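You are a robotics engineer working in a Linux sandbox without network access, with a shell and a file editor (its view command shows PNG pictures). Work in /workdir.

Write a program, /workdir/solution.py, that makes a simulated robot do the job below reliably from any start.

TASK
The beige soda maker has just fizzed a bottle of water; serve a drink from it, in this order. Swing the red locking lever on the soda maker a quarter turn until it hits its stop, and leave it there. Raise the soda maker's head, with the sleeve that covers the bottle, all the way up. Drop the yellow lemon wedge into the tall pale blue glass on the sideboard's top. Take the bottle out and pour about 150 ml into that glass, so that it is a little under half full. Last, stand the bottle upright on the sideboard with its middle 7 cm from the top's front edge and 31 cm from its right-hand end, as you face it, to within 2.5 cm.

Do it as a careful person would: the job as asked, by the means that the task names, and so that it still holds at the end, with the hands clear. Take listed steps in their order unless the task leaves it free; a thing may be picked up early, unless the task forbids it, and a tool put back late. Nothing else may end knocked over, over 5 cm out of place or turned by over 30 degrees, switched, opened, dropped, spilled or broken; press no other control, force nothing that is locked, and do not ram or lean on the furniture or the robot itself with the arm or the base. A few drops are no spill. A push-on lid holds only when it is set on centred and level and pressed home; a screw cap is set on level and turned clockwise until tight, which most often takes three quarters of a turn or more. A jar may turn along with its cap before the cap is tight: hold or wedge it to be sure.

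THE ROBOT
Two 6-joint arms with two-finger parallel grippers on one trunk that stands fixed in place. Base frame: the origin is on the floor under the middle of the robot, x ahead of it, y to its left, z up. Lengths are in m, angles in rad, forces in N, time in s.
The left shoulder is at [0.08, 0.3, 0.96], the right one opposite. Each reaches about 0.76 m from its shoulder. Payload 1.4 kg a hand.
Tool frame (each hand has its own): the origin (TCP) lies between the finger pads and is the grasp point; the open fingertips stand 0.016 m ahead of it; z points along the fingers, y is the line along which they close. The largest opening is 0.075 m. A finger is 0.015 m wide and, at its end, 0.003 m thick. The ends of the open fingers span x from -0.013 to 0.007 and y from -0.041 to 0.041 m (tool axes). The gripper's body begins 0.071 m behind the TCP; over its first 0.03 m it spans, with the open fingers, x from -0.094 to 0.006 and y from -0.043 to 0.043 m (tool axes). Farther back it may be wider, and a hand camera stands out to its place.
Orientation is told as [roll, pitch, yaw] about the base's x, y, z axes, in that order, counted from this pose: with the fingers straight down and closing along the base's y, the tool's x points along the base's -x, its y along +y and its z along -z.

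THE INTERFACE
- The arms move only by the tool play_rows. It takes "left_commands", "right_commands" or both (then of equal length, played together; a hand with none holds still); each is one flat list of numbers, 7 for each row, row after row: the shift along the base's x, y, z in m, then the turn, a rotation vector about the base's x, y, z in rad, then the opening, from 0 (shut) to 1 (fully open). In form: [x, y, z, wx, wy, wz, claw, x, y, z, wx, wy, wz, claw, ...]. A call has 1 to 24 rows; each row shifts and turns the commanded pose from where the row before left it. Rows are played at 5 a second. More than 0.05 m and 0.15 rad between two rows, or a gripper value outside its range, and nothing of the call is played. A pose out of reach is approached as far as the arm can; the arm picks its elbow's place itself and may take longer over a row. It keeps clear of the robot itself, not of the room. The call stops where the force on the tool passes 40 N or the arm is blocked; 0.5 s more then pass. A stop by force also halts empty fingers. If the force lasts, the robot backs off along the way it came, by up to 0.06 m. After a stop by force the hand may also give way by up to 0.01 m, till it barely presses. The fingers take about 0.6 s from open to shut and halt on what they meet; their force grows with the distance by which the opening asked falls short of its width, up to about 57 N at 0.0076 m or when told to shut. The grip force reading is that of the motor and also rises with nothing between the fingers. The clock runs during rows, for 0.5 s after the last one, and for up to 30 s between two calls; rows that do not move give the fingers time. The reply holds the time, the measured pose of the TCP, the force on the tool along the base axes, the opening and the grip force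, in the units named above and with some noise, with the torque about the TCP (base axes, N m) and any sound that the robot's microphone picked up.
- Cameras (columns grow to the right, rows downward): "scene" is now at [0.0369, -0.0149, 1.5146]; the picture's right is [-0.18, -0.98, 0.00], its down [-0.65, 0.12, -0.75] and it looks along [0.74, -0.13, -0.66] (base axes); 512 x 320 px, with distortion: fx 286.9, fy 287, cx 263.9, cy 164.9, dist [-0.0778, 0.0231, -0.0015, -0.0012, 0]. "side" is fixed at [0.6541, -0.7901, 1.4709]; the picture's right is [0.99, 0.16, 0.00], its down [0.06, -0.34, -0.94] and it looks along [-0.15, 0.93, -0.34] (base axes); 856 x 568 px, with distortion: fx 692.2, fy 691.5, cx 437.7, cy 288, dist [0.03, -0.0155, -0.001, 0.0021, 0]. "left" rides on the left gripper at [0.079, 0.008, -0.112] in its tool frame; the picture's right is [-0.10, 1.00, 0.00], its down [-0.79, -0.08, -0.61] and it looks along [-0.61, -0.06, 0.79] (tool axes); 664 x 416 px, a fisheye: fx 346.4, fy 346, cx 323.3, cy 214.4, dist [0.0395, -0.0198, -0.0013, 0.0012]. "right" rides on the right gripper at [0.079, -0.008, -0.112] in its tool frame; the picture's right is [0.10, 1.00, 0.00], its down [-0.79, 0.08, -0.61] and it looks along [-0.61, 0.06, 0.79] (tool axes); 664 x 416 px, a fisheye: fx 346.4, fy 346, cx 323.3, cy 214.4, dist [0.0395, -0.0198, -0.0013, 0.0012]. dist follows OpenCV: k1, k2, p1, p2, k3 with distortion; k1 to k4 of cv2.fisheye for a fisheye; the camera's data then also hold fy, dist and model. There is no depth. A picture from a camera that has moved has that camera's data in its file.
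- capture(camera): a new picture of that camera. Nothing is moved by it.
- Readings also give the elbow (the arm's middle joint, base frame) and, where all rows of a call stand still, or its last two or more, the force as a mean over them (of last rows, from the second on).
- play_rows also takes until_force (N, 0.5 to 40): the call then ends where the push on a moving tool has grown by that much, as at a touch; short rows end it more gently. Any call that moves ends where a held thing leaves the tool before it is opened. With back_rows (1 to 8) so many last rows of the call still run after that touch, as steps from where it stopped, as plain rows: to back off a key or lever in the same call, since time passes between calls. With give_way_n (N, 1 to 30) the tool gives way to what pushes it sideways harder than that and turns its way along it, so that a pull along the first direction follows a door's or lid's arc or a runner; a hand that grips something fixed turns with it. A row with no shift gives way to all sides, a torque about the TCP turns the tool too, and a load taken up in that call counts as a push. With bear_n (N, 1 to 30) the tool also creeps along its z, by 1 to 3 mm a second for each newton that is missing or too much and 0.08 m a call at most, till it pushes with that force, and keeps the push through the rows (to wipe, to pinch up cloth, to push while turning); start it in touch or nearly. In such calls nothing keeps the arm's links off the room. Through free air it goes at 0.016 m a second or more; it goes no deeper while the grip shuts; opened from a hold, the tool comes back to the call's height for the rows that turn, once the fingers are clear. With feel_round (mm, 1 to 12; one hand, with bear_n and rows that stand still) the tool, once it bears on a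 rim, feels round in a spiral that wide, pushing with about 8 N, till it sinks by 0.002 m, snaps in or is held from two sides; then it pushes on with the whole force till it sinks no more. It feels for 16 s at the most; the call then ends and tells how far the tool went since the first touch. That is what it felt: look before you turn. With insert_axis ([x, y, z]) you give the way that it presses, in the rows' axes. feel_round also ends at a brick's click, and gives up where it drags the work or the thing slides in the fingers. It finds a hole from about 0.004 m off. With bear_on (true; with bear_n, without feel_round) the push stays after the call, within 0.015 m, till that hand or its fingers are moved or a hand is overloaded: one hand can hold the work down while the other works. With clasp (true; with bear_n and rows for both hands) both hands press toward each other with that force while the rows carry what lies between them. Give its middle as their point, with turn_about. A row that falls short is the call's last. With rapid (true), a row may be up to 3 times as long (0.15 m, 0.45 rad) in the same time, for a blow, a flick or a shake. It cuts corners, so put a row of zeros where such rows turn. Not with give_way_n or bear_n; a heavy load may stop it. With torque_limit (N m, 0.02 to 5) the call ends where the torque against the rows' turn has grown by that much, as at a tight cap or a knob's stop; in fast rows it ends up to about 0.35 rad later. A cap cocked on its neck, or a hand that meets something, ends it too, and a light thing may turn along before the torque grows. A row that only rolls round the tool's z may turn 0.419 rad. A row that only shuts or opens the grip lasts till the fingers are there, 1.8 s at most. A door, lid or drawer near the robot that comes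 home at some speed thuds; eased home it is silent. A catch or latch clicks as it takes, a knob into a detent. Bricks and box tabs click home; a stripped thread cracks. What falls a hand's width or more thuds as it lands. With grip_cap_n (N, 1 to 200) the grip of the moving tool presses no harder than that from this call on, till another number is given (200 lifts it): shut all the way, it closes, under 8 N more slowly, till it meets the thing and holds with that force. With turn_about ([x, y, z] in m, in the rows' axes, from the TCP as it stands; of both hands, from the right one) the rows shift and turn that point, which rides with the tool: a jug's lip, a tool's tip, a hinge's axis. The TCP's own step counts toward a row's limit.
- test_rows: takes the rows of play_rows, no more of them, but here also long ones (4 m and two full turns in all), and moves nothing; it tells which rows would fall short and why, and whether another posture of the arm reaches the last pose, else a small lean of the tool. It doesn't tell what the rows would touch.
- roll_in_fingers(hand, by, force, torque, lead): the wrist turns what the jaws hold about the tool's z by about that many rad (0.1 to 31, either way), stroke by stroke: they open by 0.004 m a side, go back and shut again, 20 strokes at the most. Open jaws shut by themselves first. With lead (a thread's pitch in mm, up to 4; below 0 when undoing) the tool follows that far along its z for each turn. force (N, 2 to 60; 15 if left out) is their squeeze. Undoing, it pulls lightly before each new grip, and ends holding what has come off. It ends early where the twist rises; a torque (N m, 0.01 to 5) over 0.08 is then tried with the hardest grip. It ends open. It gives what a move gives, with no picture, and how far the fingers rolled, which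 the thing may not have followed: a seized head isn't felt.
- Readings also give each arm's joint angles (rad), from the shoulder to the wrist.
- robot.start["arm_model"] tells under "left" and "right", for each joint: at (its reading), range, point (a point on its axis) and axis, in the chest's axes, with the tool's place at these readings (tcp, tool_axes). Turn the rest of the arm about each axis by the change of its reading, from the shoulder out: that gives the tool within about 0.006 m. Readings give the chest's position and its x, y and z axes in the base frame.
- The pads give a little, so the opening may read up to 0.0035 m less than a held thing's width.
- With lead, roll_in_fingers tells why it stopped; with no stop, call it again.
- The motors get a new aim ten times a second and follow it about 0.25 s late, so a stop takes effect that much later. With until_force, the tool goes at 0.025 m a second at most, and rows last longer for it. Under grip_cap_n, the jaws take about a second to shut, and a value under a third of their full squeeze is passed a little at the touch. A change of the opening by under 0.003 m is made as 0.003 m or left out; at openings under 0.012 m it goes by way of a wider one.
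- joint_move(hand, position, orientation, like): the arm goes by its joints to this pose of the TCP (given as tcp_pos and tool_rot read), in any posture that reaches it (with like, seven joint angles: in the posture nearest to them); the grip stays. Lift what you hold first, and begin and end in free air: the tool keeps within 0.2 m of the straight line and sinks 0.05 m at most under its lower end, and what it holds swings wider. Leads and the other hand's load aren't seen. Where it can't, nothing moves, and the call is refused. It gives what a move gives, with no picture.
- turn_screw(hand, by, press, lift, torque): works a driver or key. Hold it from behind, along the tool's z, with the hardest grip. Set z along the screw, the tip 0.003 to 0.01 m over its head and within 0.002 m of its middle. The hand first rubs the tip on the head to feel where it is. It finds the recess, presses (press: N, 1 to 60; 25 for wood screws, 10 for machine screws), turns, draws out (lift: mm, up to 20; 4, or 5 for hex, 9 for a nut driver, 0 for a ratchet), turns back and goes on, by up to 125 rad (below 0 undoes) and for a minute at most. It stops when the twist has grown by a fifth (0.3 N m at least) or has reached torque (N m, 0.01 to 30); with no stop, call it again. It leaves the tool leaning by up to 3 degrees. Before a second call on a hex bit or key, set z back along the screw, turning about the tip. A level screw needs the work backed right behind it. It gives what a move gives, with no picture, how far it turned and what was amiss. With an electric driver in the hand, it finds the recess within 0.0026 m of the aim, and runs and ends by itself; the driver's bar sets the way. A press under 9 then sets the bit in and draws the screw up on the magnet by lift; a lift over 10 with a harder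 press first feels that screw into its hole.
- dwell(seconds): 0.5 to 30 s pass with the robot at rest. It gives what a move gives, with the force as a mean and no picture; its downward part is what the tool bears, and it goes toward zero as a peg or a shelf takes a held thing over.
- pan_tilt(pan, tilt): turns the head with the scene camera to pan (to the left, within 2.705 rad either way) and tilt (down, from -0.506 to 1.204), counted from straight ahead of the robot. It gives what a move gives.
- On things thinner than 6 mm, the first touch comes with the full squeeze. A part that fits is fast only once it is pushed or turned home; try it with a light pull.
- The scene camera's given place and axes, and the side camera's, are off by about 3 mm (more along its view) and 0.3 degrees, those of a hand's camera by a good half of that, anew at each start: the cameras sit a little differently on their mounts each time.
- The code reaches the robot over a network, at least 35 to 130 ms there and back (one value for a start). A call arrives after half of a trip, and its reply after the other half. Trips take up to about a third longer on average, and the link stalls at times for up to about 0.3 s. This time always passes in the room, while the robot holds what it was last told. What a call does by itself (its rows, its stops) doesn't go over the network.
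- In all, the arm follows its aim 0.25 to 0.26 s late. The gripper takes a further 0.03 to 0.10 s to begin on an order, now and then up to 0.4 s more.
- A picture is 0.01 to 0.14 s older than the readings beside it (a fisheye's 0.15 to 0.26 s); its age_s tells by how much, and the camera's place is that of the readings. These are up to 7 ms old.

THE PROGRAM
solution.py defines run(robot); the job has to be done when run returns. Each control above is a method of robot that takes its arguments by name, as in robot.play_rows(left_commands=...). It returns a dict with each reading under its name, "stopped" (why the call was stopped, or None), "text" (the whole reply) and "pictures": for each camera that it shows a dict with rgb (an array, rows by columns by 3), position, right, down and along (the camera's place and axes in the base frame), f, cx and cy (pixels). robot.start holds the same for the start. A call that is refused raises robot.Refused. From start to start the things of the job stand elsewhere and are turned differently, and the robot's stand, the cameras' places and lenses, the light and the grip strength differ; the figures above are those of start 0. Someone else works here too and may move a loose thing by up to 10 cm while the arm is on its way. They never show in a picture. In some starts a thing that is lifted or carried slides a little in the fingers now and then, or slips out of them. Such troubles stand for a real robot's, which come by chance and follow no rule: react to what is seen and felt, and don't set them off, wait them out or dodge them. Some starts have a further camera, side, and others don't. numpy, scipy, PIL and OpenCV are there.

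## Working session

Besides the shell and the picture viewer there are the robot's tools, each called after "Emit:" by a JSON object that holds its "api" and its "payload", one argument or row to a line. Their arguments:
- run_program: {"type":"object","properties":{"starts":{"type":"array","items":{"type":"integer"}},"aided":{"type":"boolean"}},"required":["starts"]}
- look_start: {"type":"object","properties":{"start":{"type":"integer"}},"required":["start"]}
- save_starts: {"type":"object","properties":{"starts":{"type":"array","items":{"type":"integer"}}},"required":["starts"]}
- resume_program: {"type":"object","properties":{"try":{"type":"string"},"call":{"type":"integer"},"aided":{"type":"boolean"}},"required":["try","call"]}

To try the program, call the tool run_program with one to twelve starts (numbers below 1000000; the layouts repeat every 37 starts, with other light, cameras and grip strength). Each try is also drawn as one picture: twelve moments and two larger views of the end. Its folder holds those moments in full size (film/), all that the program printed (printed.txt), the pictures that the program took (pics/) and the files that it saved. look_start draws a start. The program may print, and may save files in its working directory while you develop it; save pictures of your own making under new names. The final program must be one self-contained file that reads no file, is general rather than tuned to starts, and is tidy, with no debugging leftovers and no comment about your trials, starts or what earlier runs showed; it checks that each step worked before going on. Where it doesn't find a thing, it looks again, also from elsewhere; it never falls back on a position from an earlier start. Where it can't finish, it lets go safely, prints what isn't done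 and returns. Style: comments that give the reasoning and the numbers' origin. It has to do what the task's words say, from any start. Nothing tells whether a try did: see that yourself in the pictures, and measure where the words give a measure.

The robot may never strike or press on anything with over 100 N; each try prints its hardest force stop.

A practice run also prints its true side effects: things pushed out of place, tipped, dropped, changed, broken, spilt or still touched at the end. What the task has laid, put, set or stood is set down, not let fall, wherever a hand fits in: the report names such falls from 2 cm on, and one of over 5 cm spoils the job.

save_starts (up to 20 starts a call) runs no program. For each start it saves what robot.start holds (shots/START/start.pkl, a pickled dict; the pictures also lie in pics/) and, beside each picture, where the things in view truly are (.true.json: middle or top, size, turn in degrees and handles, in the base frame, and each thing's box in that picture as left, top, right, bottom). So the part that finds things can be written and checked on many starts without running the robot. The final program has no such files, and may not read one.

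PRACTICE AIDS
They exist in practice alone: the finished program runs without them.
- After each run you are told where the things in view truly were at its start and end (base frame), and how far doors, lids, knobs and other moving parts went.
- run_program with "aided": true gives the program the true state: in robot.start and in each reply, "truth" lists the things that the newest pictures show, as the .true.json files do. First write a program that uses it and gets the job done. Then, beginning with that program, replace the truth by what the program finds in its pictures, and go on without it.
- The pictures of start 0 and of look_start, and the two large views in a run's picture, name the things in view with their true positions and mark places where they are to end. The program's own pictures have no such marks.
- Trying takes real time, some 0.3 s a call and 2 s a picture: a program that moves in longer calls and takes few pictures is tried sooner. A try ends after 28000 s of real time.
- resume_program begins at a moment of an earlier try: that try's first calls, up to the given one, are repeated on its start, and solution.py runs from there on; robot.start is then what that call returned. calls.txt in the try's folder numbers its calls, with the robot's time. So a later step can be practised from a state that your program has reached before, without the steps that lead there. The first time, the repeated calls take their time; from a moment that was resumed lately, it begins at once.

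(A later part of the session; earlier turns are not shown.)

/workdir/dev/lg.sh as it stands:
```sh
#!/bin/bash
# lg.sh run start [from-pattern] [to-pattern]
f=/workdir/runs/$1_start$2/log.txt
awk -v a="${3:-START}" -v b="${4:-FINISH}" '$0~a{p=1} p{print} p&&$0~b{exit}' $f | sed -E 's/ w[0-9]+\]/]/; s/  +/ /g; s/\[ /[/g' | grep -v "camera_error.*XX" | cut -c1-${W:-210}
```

```bash
cd /workdir; for s in 26; do echo "== $s"; bash dev/lg.sh 043 $s | grep -v camera_error | cut -c1-200; done; bash dev/lg.sh 043 9 4 9 | cut -c1-200; ls runs/043_start9/pics | head -30
```

```text
== 26
[0 0s] START lever 0 pivot [706 89] lift 0 wedge [539 343 867] glass [723 -79 925] bottle [656 147 989]
[3 0s] bottle_holds 398.99326258019136
[4 0s] find_glass [731 -76 0] true [723 -79 925]
[4 0s] locate_glass floor change 0.00
[4 0s] BEGIN swing_lever
[4 0s] plan_lever l c0.86 room 8 spare 25 p [685 73 1190] az -8 pitch 9 wyaw 16 roll 3 gap 0.000 F [2.3 2.4 2.4 2.4 2.5 2.8] end 62
[8 14s] learn l cap 5 moved [-13 6 16] total [-13 6 16] [-2.1 -3. -2.3] at [611 88 1213]
[8 14s] TROUBLE swing_lever the left arm is shorter than it reads | lever 0 pivot [706 89] lift 0 wedge [539 343 867] glass [723 -79 925] bottle [656 147 989]
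[11 21s] locate_maker [712 93 1185] 0.5 | lever 0 pivot [706 89] lift 0 wedge [539 343 867] glass [723 -79 925] bottle [656 147 989]
[12 21s] fit_moving score 0.83 n 264 shift [-1 0 1] turn [-0. 0. -0.] value 0.0512 +- 0.1396 part 0.94 0.82 | lever 0 pivot [706 89] lift 0 wedge [539 343 867] glass [723 -79 925] bottle [656 147 989]
[13 21s] find_glass [732 -76 0] true [723 -79 925]
[13 21s] locate_glass floor change 0.01
[13 21s] BEGIN swing_lever
[13 21s] plan_lever l c1.11 room 7 spare 20 p [671 75 1218] az -13 pitch 22 wyaw 14 roll 96 gap 0.075 F [2.4 2.5 2.6 2.6 2.7 3.1] end 62
[15 57s] learn l cap 9 moved [0 -3 1] total [-15 6 16] [-1.3 -3. -2. ] at [580 89 1236]
[17 60s] trim miss [-1 -1 0] [0.4 -0.1 -0.1] lead [0 -1 3]
[18 60s] learn l cap 10 moved [-1 8 1] total [-17 14 17] [-1.4 -1.9 -4.5] at [644 90 1225]
[21 64s] trim miss [-1 0 0] [-0.1 -0.1 -0.1] lead [0 2 3]
[24 69s] fit_moving score 0.73 n 307 shift [-2 -4 0] turn [-0. 0.4 0.8] value 0.8906 +- 0.0138 part 0.76 0.57 | lever 76 pivot [706 89] lift 0 wedge [539 343 867] glass [723 -79 925] bottle [656 147 9
[24 69s] learn l cap 11 moved [0 -2 0] total [-16 12 17] [-1.3 -1.7 -3.7] at [630 86 1234]
[24 69s] TROUBLE swing_lever the lever didn't go far enough | lever 76 pivot [706 89] lift 0 wedge [539 343 867] glass [723 -79 925] bottle [656 147 989]
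[27 77s] locate_maker [713 93 1185] 0.6 | lever 76 pivot [706 89] lift 0 wedge [539 343 867] glass [723 -79 925] bottle [656 147 989]
[28 77s] fit_moving score 0.83 n 260 shift [0 0 1] turn [-0.1 0. 0. ] value 1.3493 +- 0.1012 part 0.89 0.82 | lever 76 pivot [706 89] lift 0 wedge [539 343 867] glass [723 -79 925] bottle [656 147 989
[29 77s] find_glass [732 -76 0] true [723 -79 925]
[29 77s] locate_glass floor change 0.01
[29 77s] BEGIN swing_lever
[29 77s] plan_lever l c0.59 room 8 spare 18 p [689 111 1190] az 2 pitch 9 wyaw 25 roll 4 gap 0.000 F [3. 3. 3. 3.1 3.1 3.2] end 90
[31 85s] learn l cap 15 moved [7 -2 -1] total [-8 6 16] [-2.4 -3.8 -2.4] at [616 104 1203]
[32 87s] trim miss [0 -2 0] [-0.1 0.1 -0.3] lead [0 2 3]
[33 87s] learn l cap 16 moved [1 3 -1] total [-7 8 16] [-2.2 -3.7 -1.9] at [660 115 1196]
[36 90s] trim miss [0 1 0] [0.1 0.2 0.1] lead [0 0 1]
[39 96s] fit_moving score 0.73 n 430 shift [1 7 0] turn [-0.1 -0.1 -1.9] value 1.5599 +- 0.0142 part 0.56 0.78 | lever 90 pivot [706 86] lift 0 wedge [539 343 867] glass [723 -79 925] bottle [655 143 
[39 96s] learn l cap 17 moved [0 3 0] total [-6 11 16] [-2.5 -3.7 -3.8] at [619 110 1203]
[39 96s] END swing_lever | lever 90 pivot [706 86] lift 0 wedge [539 343 867] glass [723 -79 925] bottle [655 143 989]
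[39 96s] BEGIN squeeze_head
[39 96s] plan_squeeze l c0.96 room 2 spare 31 p [686 113 1140] az 1 pitch -0 wyaw 27 roll 90 gap 0.075 margin=0.003
[41 101s] learn l cap 18 moved [-7 0 1] total [-7 12 11] [-3.5 -2.9 -3.3] at [530 110 1138]
[42 104s] trim miss [1 1 1] [0.2 0.1 0. ] lead [0 0 1]
[43 104s] learn l cap 19 moved [3 0 -1] total [-7 13 11] [-3. -2.9 -3.1] at [659 112 1138]
[47 109s] trim miss [1 2 0] [-0.1 -0.2 -0.3] lead [6 4 1]
[48 111s] set_gap 0.000 -> 0.0435 F 6.8 miss [1 2 -9]
[51 115s] set_gap 0.075 -> 0.0750 F 0.1 miss [-2 -6 6]
[53 117s] fit_moving score 0.64 n 870 shift [-1 11 -2] turn [-0. -0.3 -2.5] value 0.0182 +- 0.0003 part 0.53 0.73 | lever 90 pivot [711 83] lift 19 wedge [539 343 867] glass [723 -79 925] bottle [657 
[53 117s] learn l cap 20 moved [-4 6 -1] total [-10 19 10] [-3.2 -3.1 -5.7] at [618 114 1146]
[54 117s] fit_moving score 0.65 n 867 shift [0 0 0] turn [0. 0.1 -0.1] value 1.4734 +- 0.0310 part 0.73 0.74 | lever 90 pivot [711 83] lift 19 wedge [539 343 867] glass [723 -79 925] bottle [657 138 9
[54 117s] learn l cap 21 moved [0 0 0] total [-11 19 10] [-3.2 -3.1 -5.7] at [618 115 1146]
[54 117s] END squeeze_head | lever 90 pivot [711 83] lift 19 wedge [539 343 867] glass [723 -79 925] bottle [657 138 989]
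[55 126s] FINISH lever 90 pivot [711 83] lift 19 wedge [539 343 867] glass [723 -79 925] bottle [657 138 989]
[0 0s] START lever 0 pivot [706 81] lift 0 wedge [490 380 867] glass [621 -39 925] bottle [656 139 989]
000_left.json
000_left.png
000_right.json
000_right.png
000_scene.json
000_scene.png
000_side.json
000_side.png
001_scene.json
001_scene.png
002_scene.json
002_scene.png
003_scene.json
003_scene.png
004_scene.json
004_scene.png
010_left.json
010_left.png
014_scene.json
014_scene.png
015_scene.json
015_scene.png
016_scene.json
016_scene.png
019_left.json
019_left.png
021_left.json
021_left.png
027_left.json
027_left.png
```

```bash
cd /workdir; cat src/20_vision.py
```

```text
# ---------------------------------------------------------------- pictures

class View:
    """A picture with its camera. hidden marks pixels that show the robot itself."""

    def __init__(self, camera):
        self.rgb, self.f = camera["rgb"], camera["f"]
        self.eye = np.asarray(camera["position"], float)
        self.axes = np.array([camera["right"], camera["down"], camera["along"]], float)
        self.focal = np.array([self.f, camera.get("fy", self.f)])
        self.centre = np.array([camera["cx"], camera["cy"]])
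        self.fisheye = camera.get("model") == "fisheye"
        self.k = np.r_[camera.get("dist", []), np.zeros(5)]
        self.height, self.width = self.rgb.shape[:2]
        self.hidden = np.zeros((self.height, self.width), np.uint8)
        # Logarithms make the light's strength and cast drop out of all differences.
        # The channels are brightness, red against blue, and green against the two.
        r, g, b = np.moveaxis(np.log(self.rgb.astype(np.float32) + 12), 2, 0)
        self.tones = cv2.GaussianBlur(np.dstack([(r + g + b) / 3, 2 * (r - b), 2 * g - r - b]), (0, 0), 0.7)
        self._edges = None

    def _bend(self, a, b):
        k1, k2, p1, p2, k3 = self.k[:5]
        rr = a * a + b * b
        return (1 + rr * (k1 + rr * (k2 + rr * k3)), 2 * p1 * a * b + p2 * (rr + 2 * a * a),
                p1 * (rr + 2 * b * b) + 2 * p2 * a * b)

    def _swell(self, angle):
        return np.polyval([*self.k[3::-1], 1], angle * angle)

    def pixel(self, P):
        x, y, z = np.moveaxis((np.asarray(P) - self.eye) @ self.axes.T, -1, 0)
        if self.fisheye:
            r = np.hypot(x, y) + 1e-12
            angle = np.minimum(np.arctan2(r, z), 1.6)
            u, v = np.array([x, y]) / r * angle * self._swell(angle)
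        else:
            z = np.maximum(z, 0.4 * np.hypot(x, y) + 1e-6)  # the lens model holds only near the picture
            scale, du, dv = self._bend(x / z, y / z)
            u, v = x / z * scale + du, y / z * scale + dv
        return np.stack([u, v], -1) * self.focal + self.centre

    def ray(self, pixels):
        u, v = np.moveaxis((np.asarray(pixels, float) - self.centre) / self.focal, -1, 0)
        if self.fisheye:
            angle = r = np.hypot(u, v) + 1e-12
            for _ in range(10):
                angle = r / self._swell(angle)
            d = [u / r * np.sin(angle), v / r * np.sin(angle), np.cos(angle)]
        else:
            a, b = u, v
            for _ in range(20):
                scale, du, dv = self._bend(a, b)
                a, b = (u - du) / scale, (v - dv) / scale
            d = [a, b, np.ones_like(a)]
        return unit(np.stack(d, -1) @ self.axes)

    def on_level(self, pixels, z):
        d = self.ray(pixels)
        return self.eye + d * (z - self.eye[2]) / d[..., 2:]

    def correct(self, shift, twist):
        """Move the camera to where it was found to be."""
        self.eye, self.axes = self.eye + shift, self.axes @ twist.T

    def sample(self, pixels, image=None):
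        q = np.asarray(pixels, np.float32)
        return cv2.remap(self.tones if image is None else image, q[..., 0], q[..., 1], cv2.INTER_LINEAR,
                         borderMode=cv2.BORDER_REPLICATE)

    def shows(self, pixels, margin=3):
        u, v = np.moveaxis(np.round(pixels).astype(int), -1, 0)
        inside = (u >= margin) & (u < self.width - margin) & (v >= margin) & (v < self.height - margin)
        return inside & (self.hidden[np.clip(v, 0, self.height - 1), np.clip(u, 0, self.width - 1)] == 0)

    def rim(self, solid):
        """Indices of the corners on a convex solid's outline."""
        d = solid - self.eye
        w = unit(unit(d).mean(0))
        u = unit(np.cross(w, [0.01, 0.02, 1.0]))
        flat = np.stack([d @ u, d @ np.cross(w, u)], 1) / np.maximum(d @ w, 1e-3)[:, None]
        return ConvexHull(flat, qhull_options="QJ").vertices

    def cover(self, solid, grow=0):
        """Mask of the pixels that a convex solid covers."""
        corners = solid[self.rim(solid)]
        loop = np.linspace(corners, np.roll(corners, -1, 0), 8, endpoint=False, axis=1).reshape(-1, 3)
        mask = np.zeros_like(self.hidden)
        cv2.fillPoly(mask, [np.round(self.pixel(loop)).astype(np.int32)], 1)
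        return cv2.dilate(mask, np.ones((2 * grow + 1,) * 2, np.uint8))

    def edges(self):
        """Twelve maps, one per direction, of how clear an edge across that direction is (0 to 1)."""
        if self._edges is None:
            soft = cv2.GaussianBlur(self.tones, (0, 0), 0.8)
            gx, gy = cv2.Sobel(soft, -1, 1, 0) / 8, cv2.Sobel(soft, -1, 0, 1) / 8
            size = [np.linalg.norm(gx * np.float32(np.cos(t)) + gy * np.float32(np.sin(t)), axis=2)
                    for t in np.arange(12) * np.pi / 12]
            lead = [np.maximum(size[k] - 1.5 * size[k - 6], 0) * (self.hidden == 0) for k in range(12)]
            self._edges = np.array([cv2.GaussianBlur(e / (e + 0.03), (0, 0), 1.2) for e in lead])
        return self._edges

    def blobs(self, mask, least):
        """The pixels (u, v) of each patch of the mask, largest first."""
        count, labels, stats, _ = cv2.connectedComponentsWithStats((mask & (self.hidden == 0)).astype(np.uint8))
        order = sorted((k for k in range(1, count) if stats[k, 4] >= least), key=lambda k: -stats[k, 4])
        return [np.argwhere(labels == k)[:, ::-1] for k in order]


# ---------------------------------------------------------------- fitting shapes to a picture's edges
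# A shape is a function from a few numbers (place, turn, ...) to named convex solids. Those whose
# name begins with "clear" hide nothing.

def rounded_box(a, b, z, corner=0.0, edge=0.0):
    """Corners of a box over the ranges a, b, z; corner rounds its upright edges, edge its level ones."""
    steps = [(edge - edge * np.cos(t), edge - edge * np.sin(t)) for t in (deg([0, 45, 90]) if edge else [0])]
    middles = [(a[1] - corner, b[1] - corner), (a[0] + corner, b[1] - corner),
               (a[0] + corner, b[0] + corner), (a[1] - corner, b[0] + corner)]
    return np.array([[ma + (corner - inset) * np.cos(t), mb + (corner - inset) * np.sin(t), level]
                     for rise, inset in steps for level in (z[0] + rise, z[1] - rise)
                     for k, (ma, mb) in enumerate(middles)
                     for t in deg(90 * k + np.linspace(0, 90, 5 if corner else 1))])


def lathe(*profile):
    """Corners of a round solid from (radius, height) pairs."""
    t = np.arange(32) * np.pi / 16
    return np.concatenate([np.stack([r * np.cos(t), r * np.sin(t), z + 0 * t], 1) for r, z in profile])


def behind(solid, eye, P):
    """Which points the solid hides from the eye. It counts 1.5 mm smaller, so as not to hide its own skin."""
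    planes = ConvexHull(solid).equations
    near, far = (Q @ planes[:, :3].T + planes[:, 3] + 0.0015 for Q in (eye, P))
    t = near / (near - far + 1e-12)
    enters, leaves = np.where((near > 0) & (far < 0), t, 0).max(1), np.where((near < 0) & (far > 0), t, 1).min(1)
    return (enters < leaves) & ~((near > 0) & (far > 0)).any(1)


class Outline:
    """Points along the visible outlines of solids, which can be followed as the solids move."""

    def __init__(self, view, solids, spacing):
        self.view, rows, first = view, [], 0
        for k, solid in enumerate(solids.values()):
            i = view.rim(solid)
            j, d = np.roll(i, -1), solid - view.eye
            length = np.linalg.norm(unit(d[j]) - unit(d[i]), axis=1) * view.f
            ends = np.r_[0, np.cumsum(length)]
            s = np.arange(spacing / 2, ends[-1], spacing)
            e = np.searchsorted(ends, s) - 1
            t, far = (s - ends[e]) / length[e], np.linalg.norm(d, axis=1)
            t = t * far[i[e]] / (t * far[i[e]] + (1 - t) * far[j[e]])
            rows.append([i[e] + first, j[e] + first, t, np.full(len(t), k)])
            first += len(solid)
        self.i, self.j, self.t, part = (np.concatenate(column) for column in zip(*rows))
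        P = self.points(solids)
        keep = view.shows(view.pixel(P)) & ((P - view.eye) @ view.axes[2] > 0.02)
        for k, (name, solid) in enumerate(solids.items()):
            if not name.startswith("clear"):
                others = keep & (part != k)
                keep[others] = ~behind(solid, view.eye, P[others])
        self.i, self.j, self.t = self.i[keep], self.j[keep], self.t[keep]
        self.names = np.array(list(solids))[part[keep]]
        self.pixels = view.pixel(P[keep])
        self.tangents = unit(view.pixel(self.points(solids, 1e-3)) - self.pixels)
        self.normals = self.tangents @ [[0, 1], [-1, 0]]
        self.kinds = np.round(np.arctan2(self.normals[:, 1], self.normals[:, 0]) * 12 / np.pi).astype(int) % 12

    def points(self, solids, further=0.0):
        V = np.concatenate(list(solids.values()))
        return V[self.i] + (self.t[:, None] + further) * (V[self.j] - V[self.i])

    def slopes(self, shape, x, spread):
        """The points' pixels at x, and how far they move for one spread of each number."""
        at = [self.view.pixel(self.points(shape(x + 0.01 * dx))) for dx in np.vstack([0 * spread, np.diag(spread)])]
        return at[0], 100 * (np.stack(at[1:], 2) - at[0][..., None])

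    def steps(self, reach):
        """Along each point's normal: the offsets of the picture's edges, and their clearness (0 to 1)."""
        s = np.arange(-reach - 1, reach + 1.01, 0.5)
        across = self.pixels[:, None] + s[:, None] * self.normals[:, None]
        tones = np.mean([self.view.sample(across + a * self.tangents[:, None]) for a in (-1.5, 0, 1.5)], 0)
        g = np.linalg.norm(tones[:, 2:] - tones[:, :-2], axis=2)
        a, b, c = g[:, :-2], g[:, 1:-1], g[:, 2:]
        offsets = s[2:-2] + 0.25 * np.clip((c - a) / np.maximum(2 * b - a - c, 1e-6), -1, 1)
        return offsets, np.where((b >= a) & (b > c), b * b / (b * b + 0.04 ** 2), 0)


class Fit:
    """The numbers x found, how well each outline point lies on an edge (0 to 1), and x's uncertainty."""

    def __init__(self, x, hits=np.zeros(0), names=np.zeros(0, str), error=None):
        self.x, self.hits, self.names, self.error = x, hits, names, error
        self.score = float(hits.mean()) if len(hits) else 0.0

    def part(self, name):
        hits = self.hits[np.char.startswith(self.names, name)]
        return float(hits.mean()) if len(hits) >= 4 else 0.0


def settle(view, shape, x, guess, spread, widths=(3.0, 1.8, 1.1), spacing=3.0):
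    """Pull the outline onto the edges near it, in ever narrower bands (px); guess +- spread is the prior."""
    for width in widths:
        line = Outline(view, shape(x), spacing)
        if len(line.pixels) < 10:
            return Fit(x)
        A = np.einsum("ij,ijk->ik", line.normals, line.slopes(shape, x, spread)[1])
        offsets, clearness = line.steps(int(3 * width) + 2)
        z = np.zeros(len(x))
        for _ in range(6):
            pull = clearness * np.exp(-0.5 * ((offsets - (A @ z)[:, None]) / width) ** 2)
            total = pull.sum(1)
            # Neighbouring points err alike, so four of them count as one.
            weight = total / (total + 0.25) / (4 * width ** 2)
            H = A.T @ (A * weight[:, None]) + np.eye(len(x))
            z = np.linalg.solve(H, A.T @ (weight * (pull * offsets).sum(1) / (total + 1e-9)) + (guess - x) / spread)
        x = x + z * spread
    return Fit(x, pull.max(1), line.names, np.sqrt(np.diag(np.linalg.inv(H))) * spread)


def seek(view, shape, guesses, spread, reach, tries=4):
    """Slide the outline of each guess over the picture by up to reach px, and settle it from the best places.

    The first guess is the likeliest, and the middle of the prior."""
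    line = Outline(view, shape(guesses[0]), 7.0)
    if len(line.pixels) < 8:
        return Fit(guesses[0])
    pad = reach + 40
    maps = np.pad(view.edges(), ((0, 0), (pad, pad), (pad, pad)))
    places = []
    for x in guesses:
        q = view.pixel(line.points(shape(x)))
        cells = np.clip(np.round(q).astype(int), -39, [view.width + 38, view.height + 38]) + pad
        match = sum(maps[k, v - reach:v + reach + 1:2, u - reach:u + reach + 1:2]
                    for k, (u, v) in zip(line.kinds, cells))
        for v, u in np.argwhere((match == maximum_filter(match, 5)) & (match > 0.8 * match.max())):
            places.append((match[v, u], x, q + [2 * u - reach, 2 * v - reach]))
    tried, fits = [], [Fit(guesses[0])]
    for _, x, q in sorted(places, key=lambda place: -place[0]):
        if len(tried) < tries and all(np.abs(q - other).mean() > 2.5 for other in tried):
            tried.append(q)
            for _ in range(2):
                pixels, A = line.slopes(shape, x, spread)
                A, miss = A.reshape(-1, len(x)) / 6, (q - pixels).ravel() / 6
                x = x + spread * np.linalg.solve(A.T @ A + np.eye(len(x)), A.T @ miss + (guesses[0] - x) / spread)
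            fits.append(settle(view, shape, x, guesses[0], spread))
    return max(fits, key=lambda fit: fit.score)


def as_seen(solids, eye, x):
    """The solids as they appear if the camera is off by the shift x[:3] and the turn x[3:6]."""
    R = turn(x[3:6])
    return {name: eye + (solid - eye - x[:3]) @ R for name, solid in solids.items()}




def camera_error(view, solids, shift, twist):
    """Fit how far the camera is off, which may be by about that shift and turn.

    Sliding the outline stands in for two of the turns. The third turn and the shifts are tried in ever finer steps."""
    spread, best = np.repeat([shift, twist], 3), Fit(np.zeros(6))
    steps = np.array([np.r_[shift * np.array(s[:3]), twist * s[3] * view.axes[2]]
                      for s in itertools.product((0, -1, 1), repeat=4)])
    for share in (1.3, 0.45):
        reach = int(2 * share * view.f * twist) + 8
        fit = seek(view, lambda x: as_seen(solids, view.eye, x), best.x + share * steps, spread, reach)
        best = max(best, fit, key=lambda fit: fit.score)
    return best
```

```bash
cd /workdir; cat dev/ov.py dev/show.py dev/lg.sh; grep -n "camera_error" runs/043_start9/*.txt runs/043_start9/log* 2>/dev/null | head -5 | cut -c1-220; ls runs/043_start9; cat src/40_finding.py
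```

```text
# ov.py run_start cap [scale]: refit the hand picture against the true maker, overlay the model and fingers
import sys;sys.path[:0]=['/workdir','/workdir/dev']
from refit import *
np.set_printoptions(precision=4,suppress=True,linewidth=200)
def refit(d,n,off=(0.008,0.025)):
    d='/workdir/runs/'+d;log=open(d+'/log.txt').read()
    tot={int(m[1]):(np.array(m[2].split(),float)/1000,deg(np.array(m[3].split(),float))) for m in re.finditer(r'learn . cap (\d+) moved \[.*?\] total \[(.*?)\] \[(.*?)\]',log)}
    c=pickle.load(open(glob.glob(d+f'/cap{n:02d}_*.pkl')[0],'rb'));k=max(k for k in tot if k<=n)
    a=arm_of(c);m=maker_true(c['T']);p,R=a.read()
    a.error=np.subtract(*stance_of(a.side,[(p+tot[k][0]-[0.005,0.003,0],turn(tot[k][1])@R),(p,R)]))
    v=a.look();b=c['T']['soda bottle']['centre'];inside=np.linalg.norm(b[:2]-m.origin[:2])<0.01
    fit=camera_error(v,m.solids(inside),*off);a.learn(v,fit.x)
    return c,a,m,v,fit,inside
def draw(v,solids,im,s,col):
    L=Outline(v,solids,1.5)
    for q in L.pixels: cv2.circle(im,tuple(np.round((q+0.5)*s-0.5).astype(int)),1,col,-1)
if __name__=='__main__':
    c,a,m,v,fit,inside=refit(sys.argv[1],int(sys.argv[2]));s=2
    p,R=a.pose();print('score',fit.score,'err',fit.error,'total',p-a.read()[0],np.degrees(turn_of(R@a.read()[1].T)))
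    print('tcp local',m.local(p),'tips',[m.local(p+R@[0,sg*a.gap()/2,0.016]) for sg in(1,-1)],'tab under',TAB_UNDERSIDE+m.lift)
    im=cv2.resize(v.rgb[:,:,::-1],None,fx=s,fy=s,interpolation=cv2.INTER_CUBIC)
    draw(v,m.solids(inside),im,s,(0,255,0));v.hidden[:]=0
    draw(v,{f'f{sg}':p+finger_points(a.gap(),sg)@R.T for sg in(1,-1)},im,s,(0,0,255))
    cv2.imwrite('/workdir/v/a.png',im[::-1,::-1])
import sys,glob,pickle
sys.path[:0]=['/workdir','/workdir/dev']
from mont import *
from geo import *
def show(files,cols=3,scale=0.8,out='/workdir/v/a.png'):
    ims=[];L=[]
    for f in files:
        c=pickle.load(open(f,'rb'));im=c['cam']['rgb'][:,:,::-1].copy()
        if c['name'] in('left','right'): im=im[::-1,::-1].copy()
        if im.shape[1]!=664: im=cv2.resize(im,(664,int(664*im.shape[0]/im.shape[1])))
        ims.append(im);L.append(f.split('/')[-1][3:-4])
    mont(ims,cols,out,scale,L)
if __name__=='__main__':
    d=glob.glob(f'/workdir/runs/{sys.argv[1]}*')[0];fs=sorted(glob.glob(d+'/cap*.pkl'))
    if len(sys.argv)>2 and sys.argv[2]!='all': fs=[f for f in fs if int(f.split('/')[-1][3:].split('_')[0]) in eval(sys.argv[2]+',')] 
    show(fs,int(sys.argv[3]) if len(sys.argv)>3 else 3,float(sys.argv[4]) if len(sys.argv)>4 else 0.8)
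#!/bin/bash
# lg.sh run start [from-pattern] [to-pattern]
f=/workdir/runs/$1_start$2/log.txt
awk -v a="${3:-START}" -v b="${4:-FINISH}" '$0~a{p=1} p{print} p&&$0~b{exit}' $f | sed -E 's/ w[0-9]+\]/]/; s/  +/ /g; s/\[ /[/g' | grep -v "camera_error.*XX" | cut -c1-${W:-210}
runs/043_start9/log.txt:7:[8 15s w64]     camera_error score 0.49 n 559 shift [ 15   1 -16] turn [-1.7 -1.3  1.6]
runs/043_start9/log.txt:10:[12 22s w83]     camera_error score 0.81 n 231 shift [-1  0  1] turn [-0.1 -0.   0. ]
runs/043_start9/log.txt:16:[15 32s w125]     camera_error score 0.73 n 364 shift [ 0  5 -3] turn [-1.4  3.8  1.1]
runs/043_start9/log.txt:19:[17 34s w133]     camera_error score 0.73 n 312 shift [ 0 -2 -2] turn [ 0.2 -0.   0.5]
runs/043_start9/log.txt:22:[22 41s w163]     camera_error score 0.75 n 272 shift [1 2 2] turn [-0.2  0.3 -0.8]
calls.txt
cap01_scene_look_for.pkl
cap02_scene_look_for.pkl
cap03_scene_look_for.pkl
cap04_scene_look_for.pkl
cap05_left_fix.pkl
cap06_scene_look_for.pkl
cap07_scene_.pkl
cap08_scene_look_for.pkl
cap09_left_fix.pkl
cap10_left_fix.pkl
cap11_left_measure.pkl
cap12_left_fix.pkl
cap13_left_fix.pkl
cap14_left_measure.pkl
cap15_left_fix.pkl
cap16_left_fix.pkl
cap17_left_measure.pkl
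cap18_left_measure.pkl
film
film.png
log.txt
pics
printed.txt
raw.txt
solution.py
states.pkl
# ---------------------------------------------------------------- finding things

HEAD_CAMERA_ERROR = np.repeat([0.003, deg(0.3)], 3)  # as the robot's description gives it
# Outlines that fit score 0.6 to 0.85; laid over something else they score under 0.55.
GOOD_FIT = 0.56


def edge_match(view, solids, parts=None):
    """How well the outline of the solids, or of some of them, lies on the picture's edges as it stands (0 to 1)."""
    line = Outline(view, solids, 3.0)
    u, v = np.round(line.pixels).astype(int).T
    match = view.edges()[line.kinds, v, u][np.isin(line.names, list(parts or solids))]
    return float(match.sum() / (len(match) + 8))


def is_red(view):
    """The flag's pixels. Wood has as much green as lies midway between its red and blue; the flag has far less."""
    return (view.tones[..., 2] < -0.4) & (view.tones[..., 1] > 1.2)


def is_yellow(view):
    """The lemon's pixels: they have far more green than wood has, and less blue."""
    return (view.tones[..., 2] > 0.38) & (view.tones[..., 1] > 1.5)


def find_maker(view):
    """The maker and the camera's error, or None. The red flag tells about where it is, the outline the rest."""
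    guesses = []
    for blob in view.blobs(is_red(view), 10)[:5]:
        flag = view.on_level(blob.mean(0), PIVOT[2])
        if np.hypot(*flag[:2]) < 1.2 and view.ray(blob.mean(0))[2] < 0:
            for yaw in np.arctan2(flag[1], flag[0]) + deg(np.arange(-80, 81, 8)):
                x = np.r_[(flag - about(2, yaw) @ (PIVOT + FLAG.mean(0)))[:2], yaw]
                guesses.append((edge_match(view, Maker(*x).solids()), np.r_[x, np.zeros(6)]))
    fits = [settle(view, lambda x: as_seen(Maker(*x[:3]).solids(), view.eye, x[3:]), guess, guess,
                   np.r_[0.02, 0.02, 0.15, HEAD_CAMERA_ERROR])
            for _, guess in sorted(guesses, key=lambda guess: -guess[0])[:3]]
    best = max(fits, key=lambda fit: fit.score, default=Fit(None))
    return (Maker(*best.x[:3]), best.x[3:]) if best.score > GOOD_FIT else None


def find_top(view, maker):
    """The top's front right corner, facing as the top does, or None. It lies where the wood's colour ends."""
    def tones_at(frame, a, b, z):
        pixels = view.pixel(frame.place(np.stack(np.broadcast_arrays(a[:, None], b, z), -1)))
        return view.sample(pixels)[..., 1], view.shows(pixels)

    def first_end(tones, seen):
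        """Along the first axis: the index at which the wood ends in most columns, and the share of these."""
        wood, both = np.abs(tones - colour) < 0.55, seen[:-4] & seen[4:]
        on_top = np.logical_and.accumulate((wood & seen).sum(1) >= 0.15 * seen.sum(1))  # the floor is of wood, too
        ends = on_top[:-4] * (wood[:-4] & ~wood[4:] & both).sum(1) / (both.sum(1) + 15)
        near = np.nonzero((ends > 0.6 * ends.max()) & (np.abs(np.arange(len(ends)) - ends.argmax()) < 4))[0]
        return np.average(near, weights=ends[near]) + 2 if len(near) else 0, ends.max()

    tones, seen = tones_at(maker, np.arange(-0.17, -0.08, 0.01), np.arange(-0.15, 0.35, 0.01), TOP)
    if not seen.any():
        return None
    colour, step, fronts = np.median(tones[seen]), 0.003, []
    # The slab's front face is of the same wood, so that the colour ends at its lower edge.
    for turned in deg(np.arange(-30, 30.1, 1.0)):
        frame = Frame(*maker.origin[:2], maker.yaw + turned)
        k, share = first_end(*tones_at(frame, np.arange(-0.1, -0.5, -step), np.arange(-0.2, 0.6, 0.008), TOP - SLAB))
        fronts.append((share, turned, -0.1 - k * step))
    share, turned, front = np.transpose(fronts)
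    weights = np.maximum(share - 0.8 * share.max(), 1e-9)
    frame = Frame(*maker.origin[:2], maker.yaw + np.average(turned, weights=weights))
    front = np.average(front, weights=weights)
    tones, seen = tones_at(frame, front + np.arange(0.03, 0.47, 0.004), np.arange(-0.08, -0.8, -step), TOP)
    k, end_share = first_end(tones.T, seen.T)
    if min(share.max(), end_share) < 0.3:
        return None
    end = -0.08 - k * step
    end += max(end - frame.local(view.eye)[1], 0) * SLAB / (view.eye[2] - TOP)  # from beyond, the end's face shows too
    return Frame(*frame.place([front, end, 0])[:2], frame.yaw)


def find_glass(view, spots):
    """The glass's foot, sought at these spots, or None. It is bluer than whatever is seen on either side of it."""
    across = np.cross(UP, unit((spots - view.eye) * [1, 1, 0]))
    offsets = GLASS_R * np.array([-1.35, -0.55, 0, 0.55, 1.35])
    heights = TOP + np.arange(0.015, 0.13, 0.015)
    pixels = view.pixel(spots[:, None, None] + heights[:, None, None] * UP + offsets[:, None] * across[:, None, None])
    warmth = view.sample(pixels.reshape(len(spots), -1, 2))[..., 1].reshape(pixels.shape[:-1])
    step = np.clip(warmth[..., [0, 4]].min(-1) - warmth[..., 1:4].max(-1), -0.2, 0.3)
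    bluer = (step * view.shows(pixels).all(-1)).mean(1)
    fits = [Fit(None)]
    while bluer.max() > 0.05 and len(fits) < 4:
        guess = spots[bluer.argmax(), :2]
        bluer[np.linalg.norm(spots[:, :2] - guess, axis=1) < 0.04] = 0
        fits.append(settle(view, lambda x: moved(GLASS, np.r_[x, 0]), guess, guess, np.full(2, 0.02), spacing=2.0))
    best = max(fits, key=lambda fit: fit.score)
    return np.r_[best.x, 0] if best.score > GOOD_FIT else None


def floor_colours(view, glass):
    """How warm the colour is at spots on the glass's floor. A wedge makes some of them warmer by 0.15 to 0.5."""
    steps = np.arange(-0.022, 0.023, 0.002)
    spots = [[x, y, GLASS_FLOOR + 0.002] for x in steps for y in steps if np.hypot(x, y) < 0.022]
    return view.sample(view.pixel(glass + spots)[None])[0, :, 1]


def find_lemon(view, may_lie_at):
    """The wedge as it lies on the top, or None: a yellow patch of its size, turned as the patch is drawn out."""
    def patch_of(frame):
        solid = frame.place(LEMON)
        m = cv2.moments(view.pixel(solid[view.rim(solid)]).astype(np.float32))
        return m["m00"], np.array([[m["m10"], m["m01"]], [m["mu20"] - m["mu02"], 2 * m["mu11"]]]) / m["m00"]

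    for blob in view.blobs(is_yellow(view), 12):
        middle, spread = blob.mean(0), np.cov(blob.T)
        spot = view.on_level(middle, LEMON_Z)
        if view.ray(middle)[2] > -0.05 or not may_lie_at(spot):
            continue
        drawn_out = [spread[0, 0] - spread[1, 1], 2 * spread[0, 1]]
        frame = min((Frame(*spot[:2], yaw) for yaw in deg(np.arange(0, 180, 4))),
                    key=lambda frame: np.linalg.norm(patch_of(frame)[1][1] - drawn_out))
        area, (centre, _) = patch_of(frame)
        if 0.45 < len(blob) / area < 2.2:
            return Frame(*(2 * spot - view.on_level(centre, LEMON_Z))[:2], frame.yaw)
    return None


# The maker's moving parts: their solids, and the values that they may take.
MOVING = {"lever": (["flag"], deg(np.arange(0, 91, 3))), "lift": (list(MAKER_HEAD), np.arange(0, 0.136, 0.003))}


def fit_moving(view, maker, name, shift, twist):
    """Fit the camera's error and, as a seventh number, the maker's lever or lift. It may not be as expected."""
    parts, values = MOVING[name]
    spread, fits = np.r_[np.repeat([shift, twist], 3) / 2, 3 * values[1]], []

    def shape(x):
        return as_seen(maker.changed(**{name: x[6]}).solids(), view.eye, x)

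    for left_out in ([], parts):
        error = camera_error(view, {k: v for k, v in maker.solids().items() if k not in left_out}, shift, twist).x
        match = np.array([edge_match(view, shape(np.r_[error, value]), parts) for value in values])
        peaks = sorted(np.nonzero(match == maximum_filter(match, 3))[0], key=lambda k: -match[k])[:3]
        fits += [settle(view, shape, guess, guess, spread) for guess in (np.r_[error, values[k]] for k in peaks)]
        best = max(fits, key=lambda fit: fit.score + fit.part(parts[0]))
        if best.score > GOOD_FIT and abs(best.x[6] - getattr(maker, name)) < 2 * values[1]:
            break
    return best


def find_again(view, solids, foot, within):
    """The foot of a round thing that stood about there, or None."""
    reach = int(within * view.f / np.linalg.norm(foot + 0.1 * UP - view.eye)) + 4
    steps = within / 2 * np.array(list(itertools.product((0, -1, 1), repeat=2)))
    fit = seek(view, lambda x: moved(solids, np.r_[x, foot[2]]), foot[:2] + steps, np.full(2, within), reach)
    return np.r_[fit.x, foot[2]] if fit.score > GOOD_FIT else None


def unrolled(view, axis, radii, heights):
    """The brightness on a round wall, by height and by angle from its point nearest the camera; those angles."""
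    angles = deg(np.arange(-180, 180, 3))
    around = np.array([heading(azimuth(view.eye - axis) + angle) for angle in angles])
    pixels = view.pixel(axis * [1, 1, 0] + np.multiply.outer(radii + 0 * heights, around) + heights[:, None, None] * UP)
    return np.where(view.shows(pixels), view.sample(pixels)[..., 0], np.nan), np.abs(angles)


def bottle_holds(view, foot):
    """The ml in the standing bottle, or None. It looks some 9% brighter below the water's line than above it."""
    heights = foot[2] + np.arange(0.03, SHOULDER_H, 0.001)
    wall, angles = unrolled(view, foot, BOTTLE_R - 0.001, heights)
    step = np.nan_to_num(np.clip(wall[:-8] - wall[8:], -0.1, 0.1))[:, angles < deg(55)].mean(1)
    peak = (step > 0.7 * step.max()) & (np.abs(np.arange(len(step)) - step.argmax()) < 10)
    if step.max() < 0.06:
        return None
    return 1e6 * np.pi * (BOTTLE_R - 0.001) ** 2 * (heights[4:-4][peak].mean() - foot[2] - 0.002)


def water_in(view, glass):
    """The ml in the glass, or None. The water's edge is a dark line on both walls, with brighter water under it.

    The wedge hides it below 0.035 m. Edges seen through the empty glass score under 0.02, water over 0.026."""
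    heights = np.arange(TOP + 0.025, RIM - 0.02, 0.0005)
    wall, angles = unrolled(view, glass, glass_inside(heights), heights)
    wall = gaussian_filter(wall, (1.6, 1.5), mode=("nearest", "wrap"))
    under, at, over = wall[:-14], wall[7:-7], wall[14:]
    step = np.nan_to_num(np.clip(under - at, -0.04, 0.04))
    line = np.nan_to_num(np.clip(np.minimum(under, over) - at, -0.03, 0.03))
    far = line[:, angles > deg(115)].mean(1)  # seen through the water, the far line lies 1 to 3 mm lower
    score = (step + line)[:, angles < deg(55)].mean(1) + np.max([np.roll(far, k) for k in (2, 4, 6)], 0)
    score[heights[7:-7] < TOP + 0.035] = 0
    return glass_holds(heights[7:-7][score.argmax()]) if score.max() > 0.023 else None
```

View /workdir/runs/043_start9/pics/010_left.png

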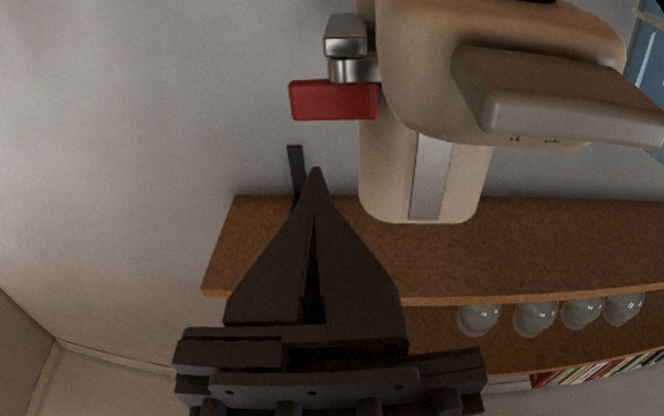

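```bash
cd /workdir; cat dev/rw.py | head -30; for s in 3 14 7 26 33 20 10; do echo "== $s"; bash dev/lg.sh 042 $s "BEGIN pour_drink" "sight_grip|TROUBLE" | grep -v camera_error | cut -c1-170 | tail -5; done
```

```text
import sys,re,glob
# rw.py run_start side from to
d=glob.glob(f'/workdir/runs/{sys.argv[1]}')[0];s=sys.argv[2];a,b=int(sys.argv[3]),int(sys.argv[4])
for l in open(d+'/raw.txt'):
    n=int(l.split()[0])
    if a<=n<=b and 'time_s' in l:
        parts=l.strip().split(' | ')
        keep=[p.replace(s+'_','') for p in parts[1:] if (p.startswith(s) and not 'elbow' in p and not 'torque' in p) or not p.startswith(('left','right','chest','head','stops so'))]
        print(parts[0].replace('_commands','')[:90],'|',' '.join(keep).replace(', ',','))
== 3
[82 143s] learn l cap 28 moved [1 1 -2] total [0 1 2] [-0.4 -0.1 0.2] at [623 147 1087]
[86 148s] trim miss [2 0 -2] [0.2 0.6 0.3] lead [-1 1 1]
[87 150s] set_gap 0.000 -> 0.0346 F 60.1 miss [2 0 -2]
[88 153s] !! ['heard: thud', 'stopped in row 13 (left hand): the held thing left the tool; the commanded pose is now the measured one']
[88 153s] TROUBLE pour_drink the left hand was stopped: stopped in row 13 (left hand): the held thing left the tool; the commanded pose is now the measured one | lever 90
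== 14
[73 110s] learn r cap 25 moved [1 0 0] total [28 -5 -20] [-1.4 4.2 -2.4] at [680 -83 1091]
[75 113s] trim miss [0 0 0] [-0.1 0.1 0.2] lead [2 0 0]
[76 115s] set_gap 0.000 -> 0.0358 F 52.4 miss [-1 1 -1]
[77 118s] !! ['stopped in row 13 (right hand): the arm was blocked; the commanded pose is now the measured one']
[77 118s] TROUBLE pour_drink the right hand was stopped: stopped in row 13 (right hand): the arm was blocked; the commanded pose is now the measured one | lever 90 pivot 
== 7
[80 131s] learn l cap 31 moved [-2 0 -2] total [7 1 -5] [-1.3 1.8 -1.8] at [606 11 1089]
[82 133s] trim miss [-1 1 1] [-0.1 -0.2 -0.2] lead [1 0 2]
[83 135s] set_gap 0.000 -> 0.0353 F 51.1 miss [-2 -1 0]
[84 138s] plan_pour l c0.05 room 42 spare 50 p [422 -264 1110] az -47 pitch 8 wyaw 14 roll 2 gap 0.035 hand=1
[93 145s] sight_grip mouth [0 0 0] swivel 0.0 gap 0.0350 tilt 3
== 26
[280 498s] learn r cap 87 moved [1 0 -1] total [23 6 -20] [-2.9 2.4 -0.7] at [654 107 1090]
[284 503s] trim miss [0 0 5] [0.5 -0.3 0.1] lead [1 -1 1]
[285 505s] set_gap 0.000 -> 0.0351 F 60.1 miss [-1 3 -1]
[286 508s] plan_pour r c0.07 room 42 spare 40 p [763 -192 1110] az 18 pitch 8 wyaw 13 roll 2 gap 0.035 hand=1
[294 515s] sight_grip mouth [6 0 0] swivel 2.8 gap 0.0345 tilt 1
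== 33
[76 127s] learn l cap 25 moved [-1 -2 0] total [-1 10 -7] [-1.9 0.6 -1.9] at [644 13 1088]
[80 131s] trim miss [0 0 2] [0. -0.2 -0.1] lead [0 1 0]
[81 133s] set_gap 0.000 -> 0.0348 F 53.9 miss [-1 -4 2]
[82 136s] plan_pour l c0.05 room 42 spare 50 p [384 -176 1110] az -44 pitch 8 wyaw 17 roll 2 gap 0.035 hand=1
[91 144s] sight_grip mouth [0 0 0] swivel 0.0 gap 0.0345 tilt 3
== 20
[76 116s] learn r cap 26 moved [-1 -4 -1] total [-4 -1 11] [-1.7 -1.2 -2.4] at [552 -484 1092]
[80 121s] trim miss [0 0 2] [-0.2 -0.6 0. ] lead [0 -1 3]
[81 122s] set_gap 0.000 -> 0.0392 F 58.7 miss [0 0 3]
[82 126s] plan_pour r c0.05 room 42 spare 48 p [391 -673 1110] az -35 pitch 8 wyaw 21 roll 3 gap 0.035 hand=1
[89 133s] sight_grip mouth [1 -2 0] swivel 3.5 gap 0.0352 tilt 2
== 10
[73 118s] learn r cap 25 moved [1 -2 0] total [-11 8 15] [1. -3.8 -1.7] at [686 -207 1089]
[77 122s] trim miss [0 0 -2] [0.1 0.5 -0. ] lead [0 0 6]
[78 124s] set_gap 0.000 -> 0.0351 F 56.0 miss [-1 0 -2]
[79 127s] plan_pour r c0.08 room 42 spare 37 p [419 -385 1110] az 6 pitch 8 wyaw 34 roll 5 gap 0.035 hand=1
[85 132s] sight_grip mouth [-1 0 0] swivel 0.7 gap 0.0351 tilt 2
```

```bash
cd /workdir; python3 dev/rw.py 042_start3 left 87 90 | cut -c1-420; echo; python3 dev/rw.py 042_start14 right 76 79 | cut -c1-420; echo;  python3 dev/rw.py 042_start7 left 83 85 | cut -c1-420; echo; python3 dev/rw.py 042_start33 left 81 83 | cut -c1-420; echo; python3 dev/rw.py 042_start10 right 78 80 | cut -c1-420; grep -l "left the tool" runs/*/log.txt; grep -h "left the tool" runs/*/log.txt | grep '!!' | cut -c1-200; ls runs/042_start3/film; cat dev/rec.py
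```

```text
87 play_rows {'left': 3, 'grip_cap_n': 200} time_s: 149.5 | tcp_pos: [0.6505,0.1405,1.0932] tool_rot: [3.112,-1.422,2.901] force: [-1.6,-0.4,1.7] mean force: [-1.2,-0.29,1.13] finger_gap: 0.0346 grasp_force: 60.1 joint angles: [0.262,0.449,0.0,1.756,-0.78,1.564,-0.003] left joints allow a turn about the tool's z of: [1.92,-1.92]
88 play_rows {'left': 13} time_s: 153.2 | tcp_pos: [0.5321,0.1746,1.1636] tool_rot: [3.12,-1.29,2.897] force: [-0.3,0.3,0.4] finger_gap: 0.0 grasp_force: 40.6 joint angles: [0.257,-0.045,0.0,2.199,-0.864,1.562,-0.003] left joints allow a turn about the tool's z of: [1.92,-1.92] heard: thud stopped in row 13 (left hand): the held thing left the tool; the commanded pose is now the measured one
89 play_rows {'left': 3, 'grip_cap_n': 200} time_s: 154.6 | tcp_pos: [0.532,0.1743,1.1637] tool_rot: [3.119,-1.29,2.897] force: [0.0,-0.6,-1.0] mean force: [-0.28,0.09,-0.84] finger_gap: 0.04 grasp_force: 0.1 joint angles: [0.257,-0.045,0.0,2.199,-0.862,1.562,-0.003] left joints allow a turn about the tool's z of: [1.92,-1.92] heard: thud
90 play_rows {'left': 2} time_s: 155.6 | tcp_pos: [0.531,0.1745,1.1681] tool_rot: [3.116,-1.279,2.9] force: [2.8,-1.3,1.8] finger_gap: 0.04 grasp_force: 0.0 joint angles: [0.257,-0.052,0.0,2.196,-0.864,1.56,-0.005] left joints allow a turn about the tool's z of: [1.92,-1.92]

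76 play_rows {'right': 3, 'grip_cap_n': 200} time_s: 114.8 | tcp_pos: [0.6826,-0.072,1.1149] tool_rot: [-3.133,-1.349,-2.786] force: [-3.9,-1.6,-0.2] mean force: [-4.69,-1.48,0.32] finger_gap: 0.0358 grasp_force: 52.4 joint angles: [0.346,0.634,0.0,1.45,-0.735,1.552,0.002] right joints allow a turn about the tool's z of: [1.92,-1.92]
77 play_rows {'right': 13} time_s: 118.4 | tcp_pos: [0.5676,-0.1063,1.1038] tool_rot: [-3.133,-1.468,-2.773] force: [-0.9,-0.4,-1.9] finger_gap: 0.0356 grasp_force: 51.0 joint angles: [0.358,0.18,0.0,2.026,-0.74,1.552,0.002] right joints allow a turn about the tool's z of: [1.92,-1.92] stopped in row 13 (right hand): the arm was blocked; the commanded pose is now the measured one

83 play_rows {'left': 3, 'grip_cap_n': 200} time_s: 134.9 | tcp_pos: [0.6313,-0.0022,1.0986] tool_rot: [2.936,-1.412,2.904] force: [-2.5,0.5,-0.6] mean force: [-3.57,1.66,0.56] finger_gap: 0.0353 grasp_force: 51.1 joint angles: [0.504,0.571,0.0,1.553,-0.709,1.63,-0.042] left joints allow a turn about the tool's z of: [1.92,-2.094]
84 play_rows {'left': 12} time_s: 137.8 | tcp_pos: [0.529,0.0563,1.1175] tool_rot: [2.875,-1.426,2.957] force: [5.6,-4.1,-4.0] finger_gap: 0.0352 grasp_force: 49.6 joint angles: [0.496,0.117,0.0,2.079,-0.764,1.611,-0.044] left joints allow a turn about the tool's z of: [1.92,-1.92]
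85 joint_move {'hand': 'left', 'position': [0.4658988099341126, 0.09174686408492605, 1.197 | tcp_pos: [0.4723,0.0868,1.147] tool_rot: [2.889,-1.421,2.943] force: [6.5,-3.2,-2.9] finger_gap: 0.0352 grasp_force: 49.3 joint angles: [0.496,-0.166,0.0,2.238,-0.646,1.611,-0.044]

81 play_rows {'left': 3, 'grip_cap_n': 200} time_s: 133.0 | tcp_pos: [0.6765,-0.0054,1.0985] tool_rot: [2.918,-1.435,2.953] force: [4.9,-2.7,0.4] mean force: [5.12,-2.76,0.01] finger_gap: 0.0348 grasp_force: 53.9 joint angles: [0.478,0.733,0.0,1.26,-0.555,1.634,-0.038] left joints allow a turn about the tool's z of: [1.92,-2.094]
82 play_rows {'left': 12} time_s: 136.1 | tcp_pos: [0.5738,0.0592,1.1142] tool_rot: [2.799,-1.459,3.061] force: [9.1,-5.1,-4.2] finger_gap: 0.0348 grasp_force: 54.6 joint angles: [0.449,0.251,0.0,1.895,-0.679,1.595,-0.04] left joints allow a turn about the tool's z of: [1.92,-1.92]
83 joint_move {'hand': 'left', 'position': [0.5168159597171446, 0.08791517602475435, 1.187 | tcp_pos: [0.5234,0.0841,1.1339] tool_rot: [2.847,-1.445,3.014] force: [7.1,-5.3,-2.4] finger_gap: 0.0348 grasp_force: 54.2 joint angles: [0.447,0.026,0.0,2.089,-0.663,1.595,-0.04]

78 play_rows {'right': 3, 'grip_cap_n': 200} time_s: 123.9 | tcp_pos: [0.7268,-0.2091,1.0812] tool_rot: [-3.02,-1.491,-3.084] force: [1.8,-0.6,-0.6] mean force: [1.89,-0.02,-0.14] finger_gap: 0.0351 grasp_force: 56.0 joint angles: [0.122,0.675,0.0,1.377,-0.562,1.513,-0.005] right joints allow a turn about the tool's z of: [1.92,-1.92]
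79 play_rows {'right': 13} time_s: 127.2 | tcp_pos: [0.6062,-0.2147,1.1033] tool_rot: [-2.995,-1.51,-3.105] force: [9.8,0.1,-4.1] finger_gap: 0.0351 grasp_force: 56.2 joint angles: [0.143,0.202,0.0,1.955,-0.648,1.532,-0.007] right joints allow a turn about the tool's z of: [1.92,-1.92]
80 joint_move {'hand': 'right', 'position': [0.5691447860518604, -0.27550925194553283, 1.1 | tcp_pos: [0.5757,-0.2778,1.1408] tool_rot: [-3.107,-1.49,-3.023] force: [3.2,0.7,-6.2] finger_gap: 0.0351 grasp_force: 56.4 joint angles: [-0.01,0.035,0.0,2.011,-0.557,1.407,0.01]
runs/036_start20/log.txt
runs/039_start14/log.txt
runs/042_start3/log.txt
[50 91s w263]    !! ['stopped in row 3 (right hand): the held thing left the tool; the commanded pose is now the measured one']
[152 199s w936]    !! ['stopped in row 6 (left hand): the held thing left the tool; the commanded pose is now the measured one']
[88 153s w643]    !! ['heard: thud', 'stopped in row 13 (left hand): the held thing left the tool; the commanded pose is now the measured one']
00_0s.png
01_121s.png
02_189s.png
03_210s.png
04_224s.png
05_237s.png
06_243s.png
07_251s.png
08_259s.png
09_266s.png
10_270s.png
11_277s.png
# development only: logs calls and keeps pictures with the truth
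import pickle,time,sys,glob,os
import numpy as np
np.set_printoptions(precision=4,suppress=True,linewidth=200)
def key(r): return (round(r.get('time_s',0),1),tuple(r['left_tcp_pos']),tuple(r['right_tcp_pos']))
class Rec:
    def __init__(s,robot):
        s._r=robot;s.t0=time.time();s.start=robot.start;s.Refused=robot.Refused;s.n=0;s.calls=0;s.f=open('log.txt','w');s.last=dict(robot.start);s.tag=''
        s.T={};s.take(robot.start.get('truth',[]));s.raw=open('raw.txt','w');s.snap=None;s.states=open('states.pkl','wb')
    def take(s,L):
        for t in L:
            if t.get('centre',[0,0,0])[2]<1.45: s.T[t['name']]=t
    def say(s,*a): print(f"[{s.calls} {s.last.get('time_s',0):.0f}s w{time.time()-s.t0:.0f}]",*a,file=s.f,flush=True)
    def restored(s):
        if 'left_tcp_pos' not in s.start: return None
        k=key(s.start);out=None
        for f in sorted(glob.glob('/workdir/runs/*/states.pkl')):
            with open(f,'rb') as h:
                try:
                    while 1:
                        kk,st=pickle.load(h)
                        if -0.1<k[0]-kk[0]<1.5 and np.abs(np.array(kk[1:])-k[1:]).max()<0.0012: out=st
                except Exception: pass
        return out
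    def __getattr__(s,name):
        f=getattr(s._r,name)
        def call(**kw):
            r=f(**kw);s.calls+=1;s.last.update(r)
            s.take(r.get('truth',[]))
            if s.snap and 'left_tcp_pos' in r: pickle.dump((key(r),s.snap()),s.states);s.states.flush()
            print(s.calls,name,{k:(len(v)//7 if k.endswith('commands') else v) for k,v in kw.items()},r['text'].replace('\n',' | '),file=s.raw,flush=True)
            extra=[l for l in r['text'].split('\n') if not l.startswith(('left_','right_','chest','head','time_s','left joints','right joints','stops so far','taken'))]
            if extra and name!='test_rows': s.say('   !!',extra)
            if name=='capture':
                c=kw['camera'];s.n+=1
                pickle.dump({'cam':r['pictures'][c],'read':{k:v for k,v in s.last.items() if k not in('pictures','truth')},'T':dict(s.T),'name':c,'tag':s.tag,'call':s.calls},open(f'cap{s.n:02d}_{c}_{s.tag}.pkl','wb'))
            return r
        return call
```

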